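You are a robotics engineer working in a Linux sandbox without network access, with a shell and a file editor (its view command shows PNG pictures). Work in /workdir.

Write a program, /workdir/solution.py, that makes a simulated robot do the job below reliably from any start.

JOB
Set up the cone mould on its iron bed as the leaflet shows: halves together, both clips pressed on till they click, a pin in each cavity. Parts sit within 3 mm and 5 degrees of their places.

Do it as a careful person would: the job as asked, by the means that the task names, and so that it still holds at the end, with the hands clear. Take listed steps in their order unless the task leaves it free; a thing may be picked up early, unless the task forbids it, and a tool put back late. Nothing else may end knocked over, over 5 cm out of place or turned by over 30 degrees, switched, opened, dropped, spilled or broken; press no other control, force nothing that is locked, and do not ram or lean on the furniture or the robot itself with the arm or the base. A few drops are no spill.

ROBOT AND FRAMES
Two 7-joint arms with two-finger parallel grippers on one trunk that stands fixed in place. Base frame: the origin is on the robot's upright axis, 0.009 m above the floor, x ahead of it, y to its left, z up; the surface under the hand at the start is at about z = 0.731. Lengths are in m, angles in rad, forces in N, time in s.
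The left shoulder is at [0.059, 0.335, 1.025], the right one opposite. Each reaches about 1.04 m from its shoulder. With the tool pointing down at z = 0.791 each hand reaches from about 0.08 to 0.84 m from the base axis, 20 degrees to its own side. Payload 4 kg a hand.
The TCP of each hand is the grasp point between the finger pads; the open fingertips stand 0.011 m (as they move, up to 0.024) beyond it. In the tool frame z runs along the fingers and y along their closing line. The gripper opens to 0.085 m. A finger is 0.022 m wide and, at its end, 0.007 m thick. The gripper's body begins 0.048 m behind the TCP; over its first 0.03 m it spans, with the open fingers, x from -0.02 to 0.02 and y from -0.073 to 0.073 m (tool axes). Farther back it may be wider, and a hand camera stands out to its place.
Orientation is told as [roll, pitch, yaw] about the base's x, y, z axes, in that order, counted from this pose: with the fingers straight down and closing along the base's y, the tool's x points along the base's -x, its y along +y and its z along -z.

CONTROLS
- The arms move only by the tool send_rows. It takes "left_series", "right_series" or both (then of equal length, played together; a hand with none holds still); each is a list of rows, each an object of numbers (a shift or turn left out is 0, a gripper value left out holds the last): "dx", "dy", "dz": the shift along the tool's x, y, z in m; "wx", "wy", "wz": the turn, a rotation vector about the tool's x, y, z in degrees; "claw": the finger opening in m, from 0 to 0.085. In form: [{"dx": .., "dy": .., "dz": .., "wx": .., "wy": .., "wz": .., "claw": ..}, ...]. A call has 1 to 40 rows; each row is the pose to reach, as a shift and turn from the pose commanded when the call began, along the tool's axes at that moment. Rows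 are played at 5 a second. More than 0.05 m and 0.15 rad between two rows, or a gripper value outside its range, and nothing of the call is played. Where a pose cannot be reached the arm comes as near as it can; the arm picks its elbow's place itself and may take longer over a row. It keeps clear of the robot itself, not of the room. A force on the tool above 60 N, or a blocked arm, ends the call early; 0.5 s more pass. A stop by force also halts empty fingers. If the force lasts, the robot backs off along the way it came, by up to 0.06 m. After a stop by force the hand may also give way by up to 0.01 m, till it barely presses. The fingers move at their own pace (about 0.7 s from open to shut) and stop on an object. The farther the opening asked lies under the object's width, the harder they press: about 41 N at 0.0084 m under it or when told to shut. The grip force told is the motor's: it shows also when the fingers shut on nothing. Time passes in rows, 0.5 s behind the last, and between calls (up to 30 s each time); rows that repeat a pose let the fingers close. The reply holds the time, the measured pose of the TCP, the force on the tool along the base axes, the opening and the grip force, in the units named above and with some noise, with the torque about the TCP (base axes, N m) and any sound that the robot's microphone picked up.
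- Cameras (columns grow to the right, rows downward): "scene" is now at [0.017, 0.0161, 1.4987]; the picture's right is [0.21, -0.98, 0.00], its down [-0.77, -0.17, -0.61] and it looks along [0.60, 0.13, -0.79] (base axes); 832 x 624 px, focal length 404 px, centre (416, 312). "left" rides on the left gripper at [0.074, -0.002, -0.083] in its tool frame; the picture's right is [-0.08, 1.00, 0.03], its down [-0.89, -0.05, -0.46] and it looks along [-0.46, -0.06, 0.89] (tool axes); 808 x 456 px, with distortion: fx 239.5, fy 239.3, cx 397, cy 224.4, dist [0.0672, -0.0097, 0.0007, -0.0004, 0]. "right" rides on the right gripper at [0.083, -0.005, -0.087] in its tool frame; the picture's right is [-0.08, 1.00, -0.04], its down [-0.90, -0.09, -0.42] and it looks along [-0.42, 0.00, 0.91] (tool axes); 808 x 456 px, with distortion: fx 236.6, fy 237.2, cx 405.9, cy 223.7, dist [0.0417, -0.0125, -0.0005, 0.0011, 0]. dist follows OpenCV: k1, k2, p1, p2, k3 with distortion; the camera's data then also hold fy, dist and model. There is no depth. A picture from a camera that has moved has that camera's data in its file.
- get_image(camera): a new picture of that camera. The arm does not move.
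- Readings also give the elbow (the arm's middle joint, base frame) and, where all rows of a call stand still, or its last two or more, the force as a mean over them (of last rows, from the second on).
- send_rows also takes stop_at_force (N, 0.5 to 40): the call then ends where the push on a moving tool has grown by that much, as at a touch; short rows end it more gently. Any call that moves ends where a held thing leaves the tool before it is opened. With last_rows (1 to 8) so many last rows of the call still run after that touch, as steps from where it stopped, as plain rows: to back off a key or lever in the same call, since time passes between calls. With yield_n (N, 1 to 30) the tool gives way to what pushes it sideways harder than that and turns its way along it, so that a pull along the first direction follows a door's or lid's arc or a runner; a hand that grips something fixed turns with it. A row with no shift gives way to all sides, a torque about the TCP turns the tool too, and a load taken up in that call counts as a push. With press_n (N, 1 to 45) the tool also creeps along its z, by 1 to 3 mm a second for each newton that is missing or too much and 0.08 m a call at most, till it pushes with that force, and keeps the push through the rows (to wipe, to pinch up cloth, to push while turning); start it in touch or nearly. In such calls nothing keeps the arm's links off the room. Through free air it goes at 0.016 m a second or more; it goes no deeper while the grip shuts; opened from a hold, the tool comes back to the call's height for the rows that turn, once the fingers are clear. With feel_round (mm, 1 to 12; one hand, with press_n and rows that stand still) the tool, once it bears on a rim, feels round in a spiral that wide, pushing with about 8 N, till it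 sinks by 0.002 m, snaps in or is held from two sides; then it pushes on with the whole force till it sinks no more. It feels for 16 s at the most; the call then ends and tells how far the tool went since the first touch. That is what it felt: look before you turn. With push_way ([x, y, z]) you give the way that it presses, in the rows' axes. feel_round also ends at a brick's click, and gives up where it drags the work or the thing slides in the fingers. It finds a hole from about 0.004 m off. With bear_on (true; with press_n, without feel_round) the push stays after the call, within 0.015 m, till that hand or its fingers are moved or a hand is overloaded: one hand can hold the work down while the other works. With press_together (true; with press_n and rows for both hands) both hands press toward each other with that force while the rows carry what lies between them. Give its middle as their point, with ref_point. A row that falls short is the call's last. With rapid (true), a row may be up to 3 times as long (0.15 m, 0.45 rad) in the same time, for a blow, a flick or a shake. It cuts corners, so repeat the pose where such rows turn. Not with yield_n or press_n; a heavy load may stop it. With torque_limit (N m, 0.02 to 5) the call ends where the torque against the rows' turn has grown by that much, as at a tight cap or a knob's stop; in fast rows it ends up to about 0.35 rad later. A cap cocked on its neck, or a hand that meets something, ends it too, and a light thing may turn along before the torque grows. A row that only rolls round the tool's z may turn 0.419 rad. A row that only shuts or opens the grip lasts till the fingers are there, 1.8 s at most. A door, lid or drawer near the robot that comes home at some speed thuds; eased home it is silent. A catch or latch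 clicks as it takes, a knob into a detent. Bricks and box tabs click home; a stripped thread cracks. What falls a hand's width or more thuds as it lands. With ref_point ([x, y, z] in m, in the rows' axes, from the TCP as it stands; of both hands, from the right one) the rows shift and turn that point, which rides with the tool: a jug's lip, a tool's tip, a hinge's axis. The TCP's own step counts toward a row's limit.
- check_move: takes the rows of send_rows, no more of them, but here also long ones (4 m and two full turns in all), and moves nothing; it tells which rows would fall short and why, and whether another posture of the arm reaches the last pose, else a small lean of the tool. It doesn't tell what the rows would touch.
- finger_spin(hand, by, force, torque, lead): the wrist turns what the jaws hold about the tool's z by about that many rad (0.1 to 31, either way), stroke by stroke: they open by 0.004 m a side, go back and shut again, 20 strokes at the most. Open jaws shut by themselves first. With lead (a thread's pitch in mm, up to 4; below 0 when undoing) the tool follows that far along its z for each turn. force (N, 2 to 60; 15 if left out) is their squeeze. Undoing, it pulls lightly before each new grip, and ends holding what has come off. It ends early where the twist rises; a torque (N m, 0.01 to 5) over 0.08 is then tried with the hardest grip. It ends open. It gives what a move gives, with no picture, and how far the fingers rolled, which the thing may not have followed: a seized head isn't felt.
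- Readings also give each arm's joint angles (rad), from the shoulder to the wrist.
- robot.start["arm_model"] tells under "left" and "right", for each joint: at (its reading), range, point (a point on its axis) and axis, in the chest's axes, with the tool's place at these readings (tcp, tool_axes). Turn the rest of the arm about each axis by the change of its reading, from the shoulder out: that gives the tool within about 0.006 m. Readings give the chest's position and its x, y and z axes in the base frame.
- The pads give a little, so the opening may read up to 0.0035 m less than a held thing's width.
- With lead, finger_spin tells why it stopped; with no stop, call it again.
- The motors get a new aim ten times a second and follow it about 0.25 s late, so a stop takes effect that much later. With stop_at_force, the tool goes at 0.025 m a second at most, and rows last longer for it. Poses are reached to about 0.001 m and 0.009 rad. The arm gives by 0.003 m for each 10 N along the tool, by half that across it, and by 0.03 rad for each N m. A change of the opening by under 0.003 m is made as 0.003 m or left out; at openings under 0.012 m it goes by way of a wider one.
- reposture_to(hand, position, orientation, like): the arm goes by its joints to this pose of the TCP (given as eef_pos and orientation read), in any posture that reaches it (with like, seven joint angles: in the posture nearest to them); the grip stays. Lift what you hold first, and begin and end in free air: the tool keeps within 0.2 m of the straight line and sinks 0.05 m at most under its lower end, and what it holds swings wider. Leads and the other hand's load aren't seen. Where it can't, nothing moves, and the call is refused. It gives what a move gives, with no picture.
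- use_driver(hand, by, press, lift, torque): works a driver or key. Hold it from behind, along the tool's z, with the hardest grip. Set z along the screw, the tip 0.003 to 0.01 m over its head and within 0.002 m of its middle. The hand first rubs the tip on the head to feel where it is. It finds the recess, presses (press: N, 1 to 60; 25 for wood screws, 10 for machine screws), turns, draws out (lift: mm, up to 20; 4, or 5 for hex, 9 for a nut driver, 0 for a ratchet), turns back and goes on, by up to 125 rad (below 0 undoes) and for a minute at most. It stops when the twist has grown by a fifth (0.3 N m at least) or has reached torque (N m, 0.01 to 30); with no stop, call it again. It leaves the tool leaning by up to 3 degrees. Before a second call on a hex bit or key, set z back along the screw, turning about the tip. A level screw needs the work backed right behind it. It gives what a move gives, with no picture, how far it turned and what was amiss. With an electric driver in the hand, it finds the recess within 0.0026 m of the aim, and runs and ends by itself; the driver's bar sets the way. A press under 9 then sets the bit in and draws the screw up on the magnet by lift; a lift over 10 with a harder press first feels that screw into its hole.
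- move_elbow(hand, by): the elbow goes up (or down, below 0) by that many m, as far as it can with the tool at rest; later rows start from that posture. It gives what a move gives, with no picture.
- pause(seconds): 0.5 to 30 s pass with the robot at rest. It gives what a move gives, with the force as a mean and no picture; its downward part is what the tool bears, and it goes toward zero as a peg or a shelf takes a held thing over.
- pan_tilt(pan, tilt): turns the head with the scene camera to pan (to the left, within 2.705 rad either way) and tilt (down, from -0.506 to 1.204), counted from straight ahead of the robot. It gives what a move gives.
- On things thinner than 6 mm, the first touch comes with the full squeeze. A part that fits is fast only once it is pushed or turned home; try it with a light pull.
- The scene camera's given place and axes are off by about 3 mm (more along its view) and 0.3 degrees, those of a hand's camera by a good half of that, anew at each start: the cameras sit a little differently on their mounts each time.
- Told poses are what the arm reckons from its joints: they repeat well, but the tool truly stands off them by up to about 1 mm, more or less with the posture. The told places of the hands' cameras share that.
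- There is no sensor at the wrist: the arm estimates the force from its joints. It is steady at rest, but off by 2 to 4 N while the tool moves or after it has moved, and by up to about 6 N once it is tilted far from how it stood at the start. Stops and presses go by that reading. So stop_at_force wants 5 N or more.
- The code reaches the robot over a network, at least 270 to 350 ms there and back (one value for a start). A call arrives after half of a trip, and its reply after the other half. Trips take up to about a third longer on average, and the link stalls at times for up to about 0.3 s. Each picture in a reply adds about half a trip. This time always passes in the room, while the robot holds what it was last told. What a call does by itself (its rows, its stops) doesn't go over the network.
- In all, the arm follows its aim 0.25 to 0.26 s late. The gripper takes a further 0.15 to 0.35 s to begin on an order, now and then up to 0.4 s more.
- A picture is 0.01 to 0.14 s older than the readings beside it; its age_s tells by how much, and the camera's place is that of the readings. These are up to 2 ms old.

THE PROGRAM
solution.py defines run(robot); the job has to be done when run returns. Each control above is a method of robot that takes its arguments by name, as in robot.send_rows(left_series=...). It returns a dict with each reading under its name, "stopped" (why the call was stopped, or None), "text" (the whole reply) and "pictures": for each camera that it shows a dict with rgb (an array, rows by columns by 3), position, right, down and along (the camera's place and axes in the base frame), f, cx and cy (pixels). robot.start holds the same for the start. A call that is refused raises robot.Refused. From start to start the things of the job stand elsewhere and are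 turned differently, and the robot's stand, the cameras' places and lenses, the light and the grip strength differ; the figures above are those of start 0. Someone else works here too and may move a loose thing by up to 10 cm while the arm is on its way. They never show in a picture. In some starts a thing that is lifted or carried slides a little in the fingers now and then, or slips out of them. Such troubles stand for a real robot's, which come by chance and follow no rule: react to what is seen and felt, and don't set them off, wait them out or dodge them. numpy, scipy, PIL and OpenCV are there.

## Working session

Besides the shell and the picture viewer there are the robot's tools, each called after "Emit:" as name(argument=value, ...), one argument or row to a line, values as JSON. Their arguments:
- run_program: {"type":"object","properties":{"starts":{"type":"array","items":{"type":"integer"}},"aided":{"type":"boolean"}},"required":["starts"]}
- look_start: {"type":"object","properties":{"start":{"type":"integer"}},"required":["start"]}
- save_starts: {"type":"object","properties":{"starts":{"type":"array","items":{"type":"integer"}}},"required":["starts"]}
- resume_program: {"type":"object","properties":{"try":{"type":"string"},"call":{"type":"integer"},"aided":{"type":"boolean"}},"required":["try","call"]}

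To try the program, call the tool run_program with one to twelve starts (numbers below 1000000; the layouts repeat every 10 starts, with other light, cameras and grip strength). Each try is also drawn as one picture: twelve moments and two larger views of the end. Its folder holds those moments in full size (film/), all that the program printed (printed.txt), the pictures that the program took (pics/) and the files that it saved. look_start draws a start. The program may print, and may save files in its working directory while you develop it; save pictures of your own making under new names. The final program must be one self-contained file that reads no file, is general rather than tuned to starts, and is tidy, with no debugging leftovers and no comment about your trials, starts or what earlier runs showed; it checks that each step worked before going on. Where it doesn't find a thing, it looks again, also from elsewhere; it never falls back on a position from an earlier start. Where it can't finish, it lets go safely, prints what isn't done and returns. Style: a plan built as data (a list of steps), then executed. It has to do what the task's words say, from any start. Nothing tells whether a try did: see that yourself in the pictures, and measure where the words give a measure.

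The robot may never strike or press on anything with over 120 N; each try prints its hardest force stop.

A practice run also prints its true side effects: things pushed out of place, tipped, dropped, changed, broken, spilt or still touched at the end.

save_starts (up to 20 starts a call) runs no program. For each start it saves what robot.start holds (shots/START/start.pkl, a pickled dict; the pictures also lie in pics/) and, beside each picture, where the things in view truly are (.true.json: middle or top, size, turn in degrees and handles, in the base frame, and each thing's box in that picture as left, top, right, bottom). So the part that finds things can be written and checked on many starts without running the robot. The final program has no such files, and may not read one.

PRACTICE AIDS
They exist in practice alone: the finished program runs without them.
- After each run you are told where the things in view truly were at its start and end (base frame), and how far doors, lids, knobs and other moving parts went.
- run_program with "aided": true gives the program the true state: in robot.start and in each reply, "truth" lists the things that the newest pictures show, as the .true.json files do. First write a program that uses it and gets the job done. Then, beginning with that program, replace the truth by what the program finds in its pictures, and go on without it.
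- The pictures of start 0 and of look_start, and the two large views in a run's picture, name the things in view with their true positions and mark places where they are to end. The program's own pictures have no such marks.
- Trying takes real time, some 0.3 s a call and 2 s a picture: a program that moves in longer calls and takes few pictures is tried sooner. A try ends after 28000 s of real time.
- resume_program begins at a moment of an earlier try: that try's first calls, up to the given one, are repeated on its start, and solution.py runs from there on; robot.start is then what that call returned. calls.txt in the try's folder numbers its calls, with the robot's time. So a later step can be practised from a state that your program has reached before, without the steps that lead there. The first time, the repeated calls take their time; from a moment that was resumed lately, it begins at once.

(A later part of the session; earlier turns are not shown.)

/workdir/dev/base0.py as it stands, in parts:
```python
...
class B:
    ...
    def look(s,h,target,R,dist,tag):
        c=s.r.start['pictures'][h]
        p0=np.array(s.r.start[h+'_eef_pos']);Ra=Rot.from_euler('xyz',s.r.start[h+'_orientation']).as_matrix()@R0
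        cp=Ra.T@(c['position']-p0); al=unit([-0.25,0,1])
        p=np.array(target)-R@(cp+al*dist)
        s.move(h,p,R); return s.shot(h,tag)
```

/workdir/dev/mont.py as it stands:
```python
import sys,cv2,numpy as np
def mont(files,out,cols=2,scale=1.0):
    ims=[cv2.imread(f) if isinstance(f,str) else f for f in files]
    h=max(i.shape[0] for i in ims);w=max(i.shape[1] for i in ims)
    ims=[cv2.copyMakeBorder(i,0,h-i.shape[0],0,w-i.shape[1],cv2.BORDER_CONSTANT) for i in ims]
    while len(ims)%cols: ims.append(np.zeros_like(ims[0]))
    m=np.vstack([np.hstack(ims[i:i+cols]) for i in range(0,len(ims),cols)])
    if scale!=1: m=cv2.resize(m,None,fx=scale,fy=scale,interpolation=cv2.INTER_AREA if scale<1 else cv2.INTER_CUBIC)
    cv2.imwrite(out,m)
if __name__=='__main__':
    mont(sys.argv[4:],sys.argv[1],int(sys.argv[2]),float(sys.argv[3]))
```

View /workdir/pics/a.png

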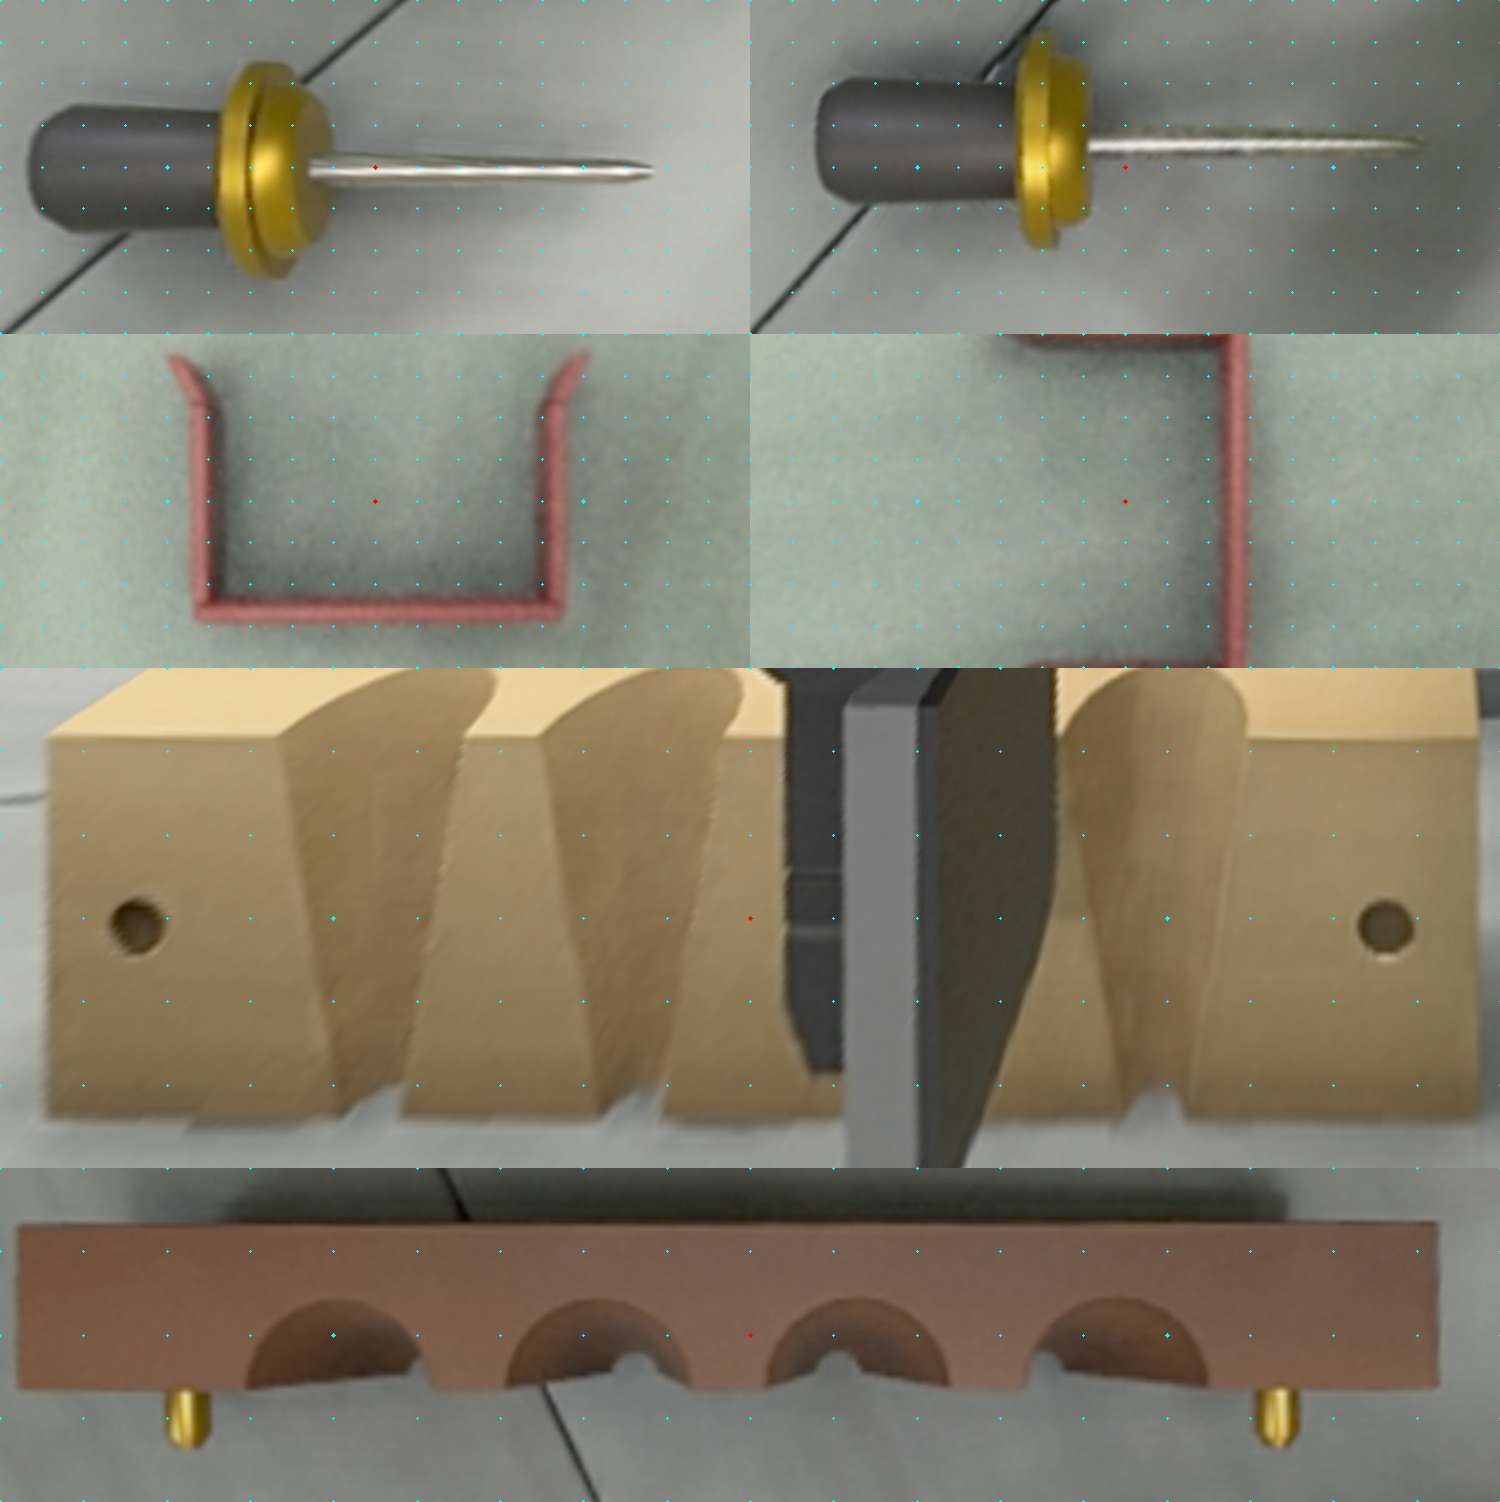

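View /workdir/pics/b.png

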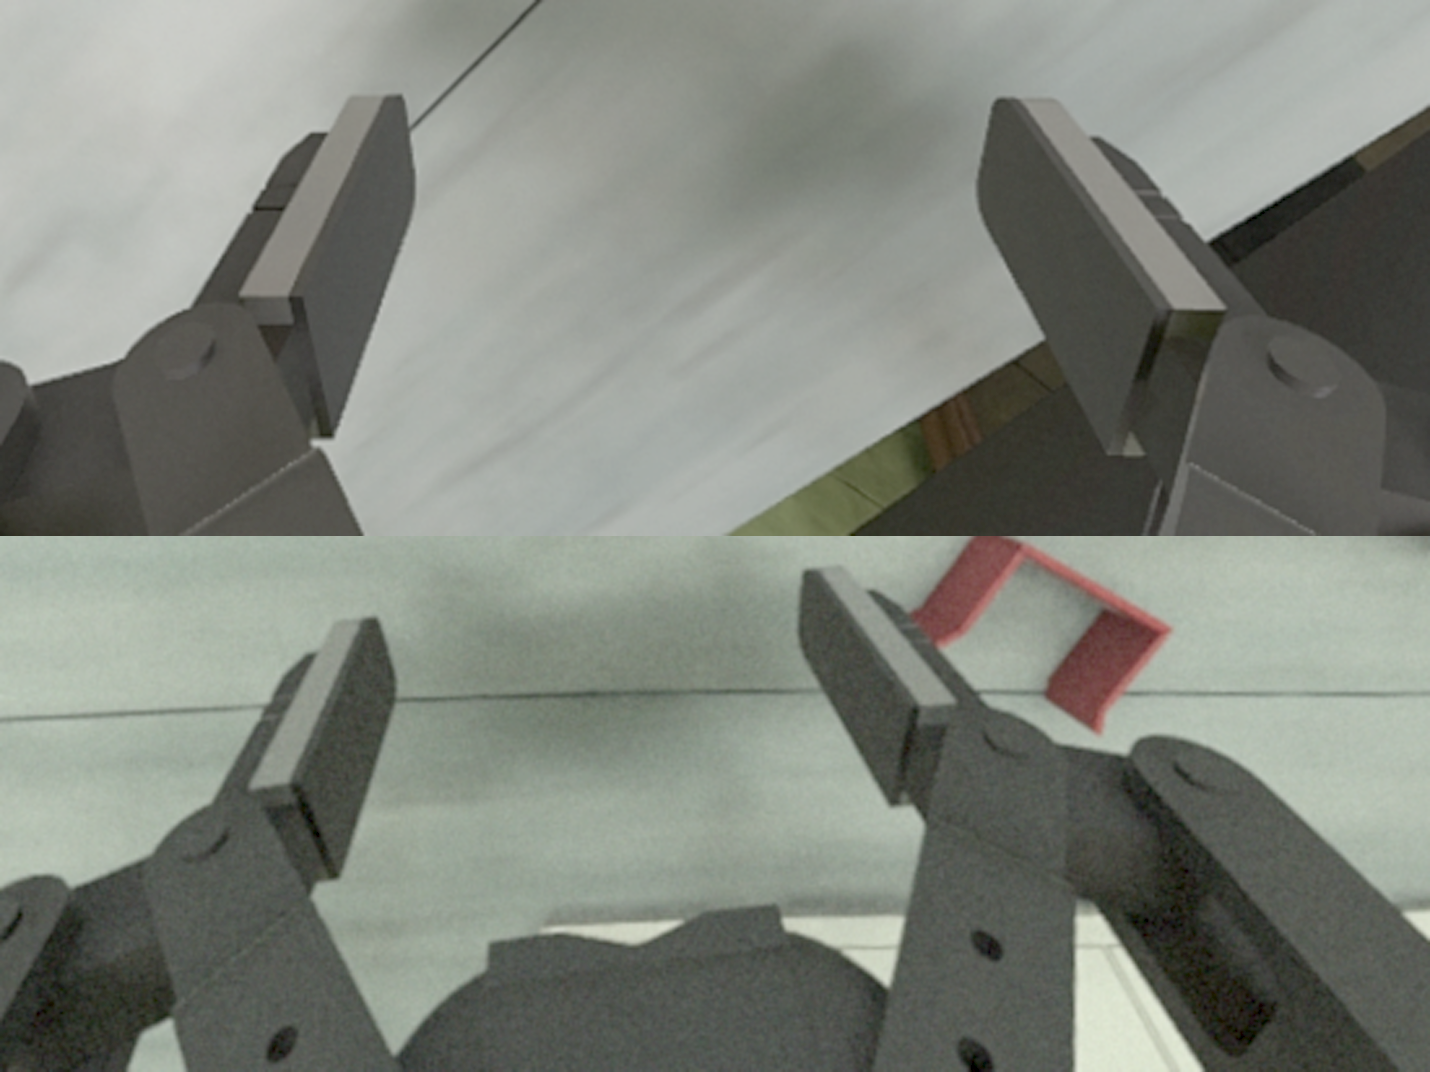

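```bash
mkdir -p /workdir/src; cd /workdir; cat > src/00_head.py <<'E'
"""Set up the cone mould on its iron bed: dark half, pale half, two clips, four pins.

The parts are found by matching their shapes to pictures, grips and arm postures are chosen against
a height map of the bench, and the job is a list of steps, each with a check that it has worked.
Lengths are in metres, poses are 4 x 4 matrices in the base frame, turns are in degrees.
"""
import itertools
from dataclasses import dataclass, field

import cv2
import numpy as np
from scipy import ndimage
from scipy.spatial import ConvexHull, cKDTree
from scipy.spatial.transform import Rotation

MM = 0.001
HANDS = ("left", "right")
X, Y, Z = np.eye(3)


class Setback(Exception):
    """A step did not go as planned; it may be tried again after a new look."""


# ---------------------------------------------------------------------------------------------
# Poses
# ---------------------------------------------------------------------------------------------

def norm(v):
    return np.linalg.norm(v, axis=-1)


def unit(v):
    return np.asarray(v) / np.maximum(norm(v), 1e-12)[..., None]


def frame(position=(0, 0, 0), axes=np.eye(3)):
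    pose = np.eye(4)
    pose[:3, :3], pose[:3, 3] = axes, position
    return pose


def shift(x=0.0, y=0.0, z=0.0):
    return frame((x, y, z))


def turn(axis, degrees):
    return frame(axes=cv2.Rodrigues(unit(axis) * np.radians(degrees))[0])


def nudge(six):
    """The pose made of a shift and a rotation vector."""
    return frame(six[:3], cv2.Rodrigues(np.array(six[3:6], float))[0])


def enlarge(factor):
    return frame(axes=factor * np.eye(3))


def inverse(pose):
    return np.linalg.inv(pose)


def about(point, motion):
    """The motion, carried out about a point instead of the origin."""
    return frame(point) @ motion @ frame(-np.asarray(point))


def apply(pose, points):
    return np.asarray(points) @ pose[:3, :3].T + pose[:3, 3]


def apply_each(poses, points):
    return np.asarray(points) @ poses[:, :3, :3].transpose(0, 2, 1) + poses[:, None, :3, 3]


def heading(v):
    return np.degrees(np.arctan2(v[1], v[0]))


def angle(a, b):
    return np.degrees(np.arccos(np.clip(unit(a) @ unit(b), -1, 1)))


def rotvec(axes):
    return Rotation.from_matrix(axes).as_rotvec()


def blend(a, b, share):
    """The pose that lies this share of the way from a to b."""
    step = inverse(a) @ b
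    return a @ nudge(share * np.r_[step[:3, 3], rotvec(step[:3, :3])])


E
cat > src/10_shapes.py <<'E'
# ---------------------------------------------------------------------------------------------
# Shapes. Sizes are in mm for a kit of nominal size; each part's z points up once it is mounted,
# and its x runs along the mould. The bed's y points at its back fence, from the parting plane.
# ---------------------------------------------------------------------------------------------

HALF_LENGTH, HALF_THICK, HALF_HEIGHT = 170.0, 20.0, 46.0
CAVITIES = (-46.5, -15.5, 15.5, 46.5)
CLIP_SEATS = (-74.0, 74.0)
PLATE, FENCE = 10.0, 20.0


def box(xs, ys, zs):
    return np.array(list(itertools.product(xs, ys, zs)), float)


def ring(radius, z, count=24):
    a = np.linspace(0, 2 * np.pi, count, endpoint=False)
    return np.c_[radius * np.cos(a), radius * np.sin(a), np.full(count, z)]


def level(outline, z):
    return np.c_[outline, np.full(len(outline), z)]


def prism(outline, z0, z1):
    return np.vstack([level(outline, z0), level(outline, z1)])


def chain(points):
    return list(zip(points[:-1], points[1:]))


def loop(points):
    return list(zip(points, np.roll(points, -1, axis=0)))


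def prism_edges(outline, z0, z1):
    low, high = level(outline, z0), level(outline, z1)
    return loop(low) + loop(high) + list(zip(low, high))


def mirrored(outline):
    return [(-x, y) for x, y in reversed(outline)]


def spread(edges, spacing):
    """Evenly spaced points on the edges, and the edge's direction at each."""
    edges = np.asarray(edges).reshape(-1, 2, 3)
    along = edges[:, 1] - edges[:, 0]
    ends = np.cumsum(norm(along))
    stations = np.arange(spacing / 2, ends[-1], spacing)
    which = np.searchsorted(ends, stations)
    ways = unit(along[which])
    return edges[which, 1] - ways * (ends[which] - stations)[:, None], ways


class Shape:
    """A solid made of convex pieces, with the edges that show in a picture.

    A round solid has no fixed edges: the outlines of its pieces are used."""

    def __init__(self, pieces, edges=None, size=1.0):
        self.pieces = [np.asarray(piece, float) * size * MM for piece in pieces]
        self.edges = None if edges is None else np.asarray(edges, float) * size * MM
        self.faces = [np.unique(ConvexHull(piece).equations.round(7), axis=0) for piece in self.pieces]
        self.corners = np.vstack(self.pieces)
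        self.middle = (self.corners.min(0) + self.corners.max(0)) / 2
        self.radius = norm(self.corners - self.middle).max()

    def hides(self, points, eye, grow=-0.2 * MM):
        """Whether the solid lies between each point and the eye."""
        hidden = np.zeros(len(points), bool)
        for faces in self.faces:
            height = points @ faces[:, :3].T + faces[:, 3] - grow
            rate = (eye - points) @ faces[:, :3].T
            crossing = -height / np.where(np.abs(rate) < 1e-12, 1e-12, rate)
            enter = np.where(rate <= -1e-12, crossing, 0).max(1)
            leave = np.where(rate > -1e-12, crossing, 1).min(1)
            hidden |= np.maximum(enter, 0) < leave
        return hidden

    def outline(self, eye):
        way = unit(self.middle - eye)
        across = np.linalg.svd(way[None])[2][1:]
        edges = []
        for piece in self.pieces:
            flat = (piece - eye) @ across.T / ((piece - eye) @ way)[:, None]
            edges += loop(piece[cv2.convexHull(flat.astype(np.float32), returnPoints=False)[:, 0]])
        return edges

    def seen_edges(self, eye, spacing):
        points, ways = spread(self.outline(eye) if self.edges is None else self.edges, spacing)
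        shown = ~self.hides(points, eye)
        return points[shown], ways[shown]

    def depth(self, points):
        """About how far the points lie outside the solid; below zero inside."""
        return np.min([(points @ faces[:, :3].T + faces[:, 3]).max(-1) for faces in self.faces], axis=0)


def half_shape(size, dowels):
    end, side, top = HALF_LENGTH / 2, HALF_THICK / 2, HALF_HEIGHT
    arc = np.linspace(np.pi, 0, 9)

    def rim(radius, z):
        notches = [(x + radius * np.cos(a), radius * np.sin(a) - side) for x in CAVITIES for a in arc]
        return level([(end, -side), (end, side), (-end, side), (-end, -side)] + notches, z)

    upper, lower = rim(11.0, top), rim(3.5, 0)
    uprights = [0, 1, 2, 3] + [4 + len(arc) * i + j for i in range(4) for j in (0, len(arc) - 1)]
    edges = loop(upper) + loop(lower) + [(lower[i], upper[i]) for i in uprights]
    pieces = [box((-end, end), (-side, side), (0, top))]
    if dowels:
        pieces += [box((x - 2.7, x + 2.7), (-side - 8.5, -side), (20.3, 25.7)) for x in CLIP_SEATS]
    return Shape(pieces, edges, size)


def clip_shape(size, inner=20.0, outer=22.8, knee=-23.5, foot=-29.7, tip=(24.0, 25.8), back=2.8):
    leg = [(outer, back), (outer, knee), (inner, knee), (inner, back)]
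    flare = [(outer, knee), (tip[1], foot), (tip[0], foot), (inner, knee)]
    bridge = [(outer, back), (outer, 0), (-outer, 0), (-outer, back)]
    side = [(outer, back)] + flare + [(inner, 0)]
    order = [2, 0, 1]
    pieces = [prism(o, -8, 8)[:, order] for o in (bridge, leg, flare, mirrored(leg), mirrored(flare))]
    return Shape(pieces, np.array(prism_edges(side + mirrored(side), -8, 8))[..., order], size)


def pin_shape(size, handle=7.5, collar=12.75, plug=(10.5, 9.6), needle=(2.0, 1.3), zs=(27, 3, -5, -44)):
    profiles = [[(handle - 2, zs[0]), (handle, zs[0] - 2), (handle, zs[1])],
                [(collar, zs[1]), (collar, 0)],
                [(plug[0], 0), (plug[1], zs[2])],
                [(needle[0], zs[2]), (needle[1], zs[3] + 4), (0.4, zs[3])]]
    return Shape([np.vstack([ring(r, z) for r, z in profile]) for profile in profiles], None, size)


def bed_shape(size, plate=PLATE, fence=FENCE, wide=99.0, front=-61.0, rear=32.0, inner=85.6, outer=97.0,
              stop=20.3, fence_rear=31.0, mouth=-45.0, flare=-31.5, lip=89.0, lug=121.0, lug_wide=12.0, lug_top=4.0):
    base = [(wide, front), (wide, rear), (-wide, rear), (-wide, front)]
    rail = [(outer, fence_rear), (outer, mouth), (lip, mouth), (inner, flare), (inner, stop)]
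    ear = [(wide, -lug_wide), (lug, -lug_wide), (lug, lug_wide), (wide, lug_wide)]
    pieces = [prism(base, 0, plate), box((-outer, outer), (stop, fence_rear), (plate - 1, fence))]
    edges = prism_edges(base, 0, plate) + prism_edges(rail + mirrored(rail), plate, fence)
    for rail_side, ear_side in ((rail, ear), (mirrored(rail), mirrored(ear))):
        pieces += [prism(rail_side, plate - 1, fence), prism(ear_side, 0, lug_top)]
        edges += chain(level(ear_side, lug_top))
    return Shape(pieces, edges, size)


def fingertip(opening):
    """How far the fingertips stand beyond the TCP; they swing on a link as the jaws close."""
    return np.sqrt(0.0575 ** 2 - (opening / 2 - 0.0057) ** 2) - 0.033


def pad_shape(opening, dz=0.0, dy=0.0, wide=11.0, thick=7.5, long=37.5):
    """The two finger pads in the tool frame, with their straight edges."""
    tip, gap = fingertip(opening) / MM + dz, opening / 2 / MM + dy
    pieces, edges = [], []
    for side in (1, -1):
        face, back = side * gap, side * (gap + thick)
        pieces.append(box((-wide, wide), (face, back), (tip - long, tip)))
        edges += [((-wide, face, tip - 4), (-wide, face, tip - long + 2)),
                  ((3 - wide, face, tip), (wide - 3, face, tip)),
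                  ((wide, face + side, tip), (wide, back - side, tip)),
                  ((wide, back, tip - 2), (wide, back, tip - 9)),
                  ((-wide, face, tip - long), (-wide, face + 2 * side, tip - long))]
    return Shape(pieces, edges)


def hand_boxes(opening):
    """Boxes (low corner, high corner) around fingers, links and palm, in the tool frame."""
    tip, gap = fingertip(opening) / MM, opening / 2 / MM
    finger = [((-11, gap, tip - 38), (11, gap + 7.5, tip)),
              ((-8, gap + 7, tip - 40), (8, gap + 13, tip - 10)),
              ((-20, gap + 1, tip - 54), (20, gap + 15, tip - 38)),
              ((-14, gap + 7, tip - 62), (14, gap + 32, tip - 42)),
              ((-20, min(gap, 8 + gap / 3), -95), (20, 52 + gap / 2, tip - 54))]
    other = [((low[0], -high[1], low[2]), (high[0], -low[1], high[2])) for low, high in finger]
    palm = [((-31, -40, -95), (31, 40, -63)), ((-38, -42, -142), (38, 42, -90))]
    return np.array(finger + other + palm) * MM


E
cat > src/20_vision.py <<'E'
# ---------------------------------------------------------------------------------------------
# Pictures
# ---------------------------------------------------------------------------------------------

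def sample(image, pixels, outside=0.0):
    """The image's values at these (column, row) places; pixels has two leading dimensions."""
    pixels = np.asarray(pixels, np.float32)
    return cv2.remap(image, pixels[..., 0], pixels[..., 1], cv2.INTER_LINEAR,
                     borderMode=cv2.BORDER_CONSTANT, borderValue=outside)


def told_pose(picture):
    axes = np.array([picture["right"], picture["down"], picture["along"]], float).T
    return frame(picture["position"], Rotation.from_matrix(axes).as_matrix())


class View:
    """A picture with its camera, and a mask of what the robot's own body leaves open."""

    def __init__(self, camera, picture, fix=np.eye(4)):
        self.camera = camera
        self.told = told_pose(picture)
        self.pose = self.told @ fix
        self.image = cv2.GaussianBlur(np.asarray(picture["rgb"], np.float32), (0, 0), 0.6)
        self.focal = np.array([picture["f"], picture.get("fy", picture["f"])])
        self.centre = np.array([picture["cx"], picture["cy"]]) - PIXEL_ORIGIN
        self.dist = np.array(picture.get("dist", np.zeros(5)), float)
        r = np.arange(0, 1.7, 0.02)
        slope = 1 + 3 * self.dist[0] * r ** 2 + 5 * self.dist[1] * r ** 4
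        self.rim = r[np.cumprod(slope > 0.6) > 0].max()
        self.open = np.zeros(self.image.shape[:2], np.uint8)
        self.open[4:-4, 4:-4] = 1

    @property
    def eye(self):
        return self.pose[:3, 3]

    def pixels(self, local, clamp=False):
        """Pixels of points in the camera's frame. What the lens does not cover goes far outside,
        or with clamp only just outside."""
        flat = local[..., :2] / np.maximum(local[..., 2:], 1e-4)
        x, y = flat[..., 0], flat[..., 1]
        full = x * x + y * y
        inside = full < self.rim ** 2
        r2 = np.minimum(full, self.rim ** 2)
        k1, k2, p1, p2, k3 = self.dist
        gain = 1 + r2 * (k1 + r2 * (k2 + r2 * k3))
        bent = np.stack([x * gain + inside * (2 * p1 * x * y + p2 * (r2 + 2 * x * x)),
                         y * gain + inside * (p1 * (r2 + 2 * y * y) + 2 * p2 * x * y)], -1)
        pixels = bent * self.focal + self.centre
        return np.clip(pixels, -2e4, 2e4) if clamp else np.where(inside[..., None], pixels, -1e3)

    def project(self, points, clamp=False):
        return self.pixels(apply(inverse(self.pose), points), clamp)

    def shows(self, pixels):
        height, width = self.open.shape
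        spot = np.rint(pixels).astype(int)
        return self.open[np.clip(spot[..., 1], 0, height - 1), np.clip(spot[..., 0], 0, width - 1)] > 0

    def cover(self, corners, margin):
        """Mask what a convex solid hides."""
        local = apply(inverse(self.pose), corners)
        local = local[local[:, 2] > 0.004]
        if len(local) >= 3:
            hull = cv2.convexHull(np.rint(self.pixels(local, clamp=True)).astype(np.int32))
            cv2.fillConvexPoly(self.open, hull, 0)
            cv2.polylines(self.open, [hull], True, 0, 2 * margin + 1)

    def nearest_edges(self, pixels, normals, reach):
        """For each pixel, how far along its normal the best edge lies, and how strong that is."""
        steps = np.arange(-reach - 1, reach + 1.01, 0.5)
        line = pixels[:, None] + steps[:, None] * normals[:, None]
        beside = 1.2 * normals[:, None, ::-1] * (1, -1)
        profile = sum(sample(self.image, line + k * beside) for k in (-1, 0, 1)) / 3
        slope = norm(profile[:, 2:] - profile[:, :-2])
        before, peak, after, steps = slope[:, :-2], slope[:, 1:-1], slope[:, 2:], steps[2:-2]
        merit = np.where((peak >= before) & (peak > after), peak, 0)
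        rows, best = np.arange(len(pixels)), (merit * np.exp(-2 * (steps / reach) ** 2)).argmax(1)
        a, b, c = before[rows, best], peak[rows, best], after[rows, best]
        return steps[best] + 0.25 * np.clip((c - a) / np.maximum(2 * b - a - c, 1e-6), -1, 1), merit[rows, best]


@dataclass
class Match:
    """Points on a shape's edges, paired with edges in one picture."""
    points: np.ndarray
    normals: np.ndarray
    found: np.ndarray
    offsets: np.ndarray
    weights: np.ndarray


def match_edges(shape, view, in_camera, reach, screens=()):
    """Pair the shape's visible edges with the picture's. screens are solids that may hide it."""
    eye = inverse(in_camera)[:3, 3]
    spacing = 3 * norm(eye - shape.middle) / view.focal[0]
    points, ways = shape.seen_edges(eye, spacing)
    pixels = view.pixels(apply(in_camera, points))
    along = view.pixels(apply(in_camera, points + 0.1 * spacing * ways)) - pixels
    keep = view.shows(pixels) & (norm(along) > 0.06) & (norm(along) < 5)
    for solid, pose in screens:
        local = inverse(pose) @ view.pose
        keep[keep] = ~solid.hides(apply(local @ in_camera, points[keep]), local[:3, 3], 0.7 * MM)
    points, pixels, normals = points[keep], pixels[keep], unit(along[keep])[:, ::-1] * (1, -1)
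    if not keep.any():
        return Match(points, normals, pixels, np.zeros(0), np.zeros(0))
    offsets, strength = view.nearest_edges(pixels, normals, reach)
    return Match(points, normals, pixels + offsets[:, None] * normals, offsets, np.clip((strength - 3) / 12, 0, 1))


@dataclass
class Fit:
    values: np.ndarray
    support: float
    count: int
    doubt: np.ndarray


def fit_edges(sights, leeway, reaches=(5, 4, 3, 2.5, 2)):
    """Find the values that lay model edges on picture edges.

    Each sight is (shape, view, place, screens), where place(values) is the shape's pose in that
    camera's frame. leeway tells how far from zero each value may be expected to lie."""
    leeway = np.asarray(leeway, float)
    scaled, identity = np.zeros(len(leeway)), np.eye(len(leeway))
    for reach in reaches:
        slopes, misses, weights = [], [], []
        for shape, view, place, screens in sights:
            pose = place(scaled * leeway)
            match = match_edges(shape, view, pose, reach, screens)
            poses = np.array([pose] + [place((scaled + 1e-3 * step) * leeway) for step in identity])
            miss = ((match.found - view.pixels(apply_each(poses, match.points), True)) * match.normals).sum(-1)
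            slopes.append((miss[0] - miss[1:]).T / 1e-3)
            misses.append(miss[0])
            weights.append(match.weights)
        slope, miss, weight = np.vstack(slopes), np.concatenate(misses), np.concatenate(weights)
        step = np.zeros(len(leeway))
        for width in (0.6 * reach, 0.4 * reach, 0.25 * reach):
            trust = weight / (1 + ((miss - slope @ step) / width) ** 2) ** 1.5
            firmness = slope.T @ (slope * trust[:, None]) + identity
            step = np.linalg.solve(firmness, slope.T @ (trust * miss) - scaled)
        scaled = scaled + step
    agreement = np.minimum(2 * weight, 1) * np.exp(-((miss - slope @ step) / 0.9) ** 2)
    return Fit(scaled * leeway, agreement.sum() / max(len(miss), 1), len(miss),
               np.sqrt(np.diag(inverse(firmness))) * leeway)


E
cat > dev/lib.py <<'E'
import glob,pickle,sys,json,time,os
PIXEL_ORIGIN=0.5
for f in sorted(glob.glob('/workdir/src/*.py')): exec(compile(open(f).read(),f,'exec'))
from mont import mont
np.set_printoptions(precision=4,suppress=True,linewidth=160)
R0=np.diag([-1.,1,-1])
def draw(view,items,zoom=3,size=None,pad=25):
    pts=[]
    for shape,pose in items:
        m=match_edges(shape,view,inverse(view.pose)@pose,2)
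        pts.append((view.project(apply(pose,m.points)),m))
    allp=np.vstack([p for p,m in pts]+[view.project(apply(pose,shape.middle[None]),True) for shape,pose in items])
    h,w=view.open.shape
    x0,y0=np.clip(allp.min(0)-pad,0,[w-20,h-20]).astype(int);x1,y1=np.clip(allp.max(0)+pad,[x0+10,y0+10],[w,h]).astype(int)
    if size: zoom=min(size[0]/(x1-x0),size[1]/(y1-y0))
    im=(255*(np.clip(view.image[y0:y1,x0:x1,::-1],0,255)/255.)**0.7).astype(np.uint8)
    im=cv2.resize(im,None,fx=zoom,fy=zoom,interpolation=cv2.INTER_CUBIC)
    for p,m in pts:
        for q,o,wt in zip(p,m.offsets,m.weights):
            cv2.circle(im,tuple(np.rint((q-[x0,y0]+0.5)*zoom-0.5).astype(int)),1,(0,255,0) if abs(o)<0.8 and wt>0.2 else (255,0,255),-1)
    return im
E
cat > dev/ex3.py <<'E'
from lib import *
S={t:View(c,r['pictures'][c]) for t,c,r in pickle.load(open('runs/003_start15/shots.pkl','rb'))}
st=pickle.load(open('shots/15/start.pkl','rb'))
mount={h:inverse(frame(st[h+'_eef_pos'],Rotation.from_euler('xyz',st[h+'_orientation']).as_matrix()@R0))@told_pose(st['pictures'][h]) for h in HANDS}
pad=pad_shape(0.0851);ims=[]
for h in HANDS:
    vs=[v for v in S.values() if v.camera==h]
    for group in [[v] for v in vs[:4]]+[vs]:
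        f=fit_edges([(pad,v,lambda p:inverse(mount[h]@nudge(p)),()) for v in group],[.002]*3+[.002]*3,(8,6,4,3,2,2))
        print(h,f.values*1e3,round(f.support,2),f.count,f.doubt*1e3)
    for v in vs: v.pose=v.told@nudge(f.values)
    ims.append(draw(vs[0],[(pad,vs[0].told@inverse(mount[h]))],size=(800,400)))
bed=bed_shape(1.005)
T0=shift(0.617,-0.099,0.731)@turn(Z,-96)
vs=[S[k] for k in ['bed0','bed1','bed2','bed3','pale0','pale1','clip0']]
pl=lambda p:T0@shift(*p[:3])@turn(Z,p[3])@enlarge(1+p[4])
for group in [[v] for v in vs]+[vs]:
    t=time.time()
    f=fit_edges([(bed,v,lambda p,v=v:inverse(v.pose)@pl(p),()) for v in group],[.005,.005,.005,2,.001],(10,8,6,4,3,2,2))
    print(f.values*[1e3,1e3,1e3,1,1],round(f.support,2),f.count,time.time()-t)
for v in vs[:6]: ims.append(draw(v,[(bed,pl(f.values))],size=(800,400)))
mont(ims,'pics/a.png')
E
python3 dev/ex3.py
```

```text
left [-2.4901  1.0555  0.3788 -0.1964 -0.4019  0.0392] 0.78 114 [0.2573 0.2178 0.1587 1.9547 1.758  1.4568]
left [-2.4596  1.0413  0.4741 -0.3002 -0.4541  0.0505] 0.81 114 [0.2565 0.2197 0.1608 1.9498 1.7651 1.455 ]
left [-2.4973  1.0958  0.3874 -0.1093 -0.2225  0.3218] 0.74 114 [0.2581 0.2165 0.1683 1.956  1.7646 1.5206]
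left [-2.4962  1.0577  0.4572 -0.2168 -0.2503  0.2007] 0.78 114 [0.2573 0.2198 0.1631 1.9549 1.7664 1.4716]
left [-2.513   0.9717  0.4524 -1.1771 -0.2582 -0.0608] 0.77 1254 [0.207  0.1742 0.0886 1.703  1.3592 0.9202]
right [-1.8085  1.1085 -0.2089 -0.1275 -0.3746 -0.0083] 0.77 83 [0.2702 0.2652 0.2462 1.9764 1.8875 1.6929]
right [-1.8254  1.1402 -0.2865 -0.151  -0.4735 -0.19  ] 0.78 83 [0.27   0.2594 0.2371 1.9765 1.8838 1.6827]
right [-1.8283  1.1927 -0.2118 -0.2164 -0.2967  0.1134] 0.76 83 [0.2716 0.2606 0.2389 1.9769 1.8897 1.6935]
right [-1.8328  1.078  -0.1989 -0.1586 -0.2673 -0.0374] 0.74 83 [0.2718 0.2712 0.2521 1.9777 1.8952 1.7049]
right [-1.8038  1.1302 -0.2325 -0.2586 -0.5712 -0.158 ] 0.76 332 [0.2563 0.2183 0.138  1.9448 1.7642 1.3388]
[ 3.0849  3.5175  0.3875  0.0358 -0.    ] 0.63 835 0.030468463897705078
[ 3.1408  2.1865  0.1336 -0.0296 -0.    ] 0.48 804 0.03687262535095215
[ 3.402   2.9579  0.1386  0.0652 -0.    ] 0.65 826 0.040570735931396484
[3.1155 2.5505 0.7579 0.1229 0.    ] 0.71 507 0.030421972274780273
[ 1.8514  2.7187  1.0931  0.1277 -0.    ] 0.61 458 0.018082857131958008
[ 2.375   3.214   0.5742  0.3008 -0.    ] 0.52 573 0.02066969871520996
[5.3714 3.5046 2.294  0.075  0.0001] 0.67 244 0.014329910278320312
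[ 3.1119  2.7037  0.6884  0.1335 -0.0002] 0.52 4245 0.16878604888916016
```

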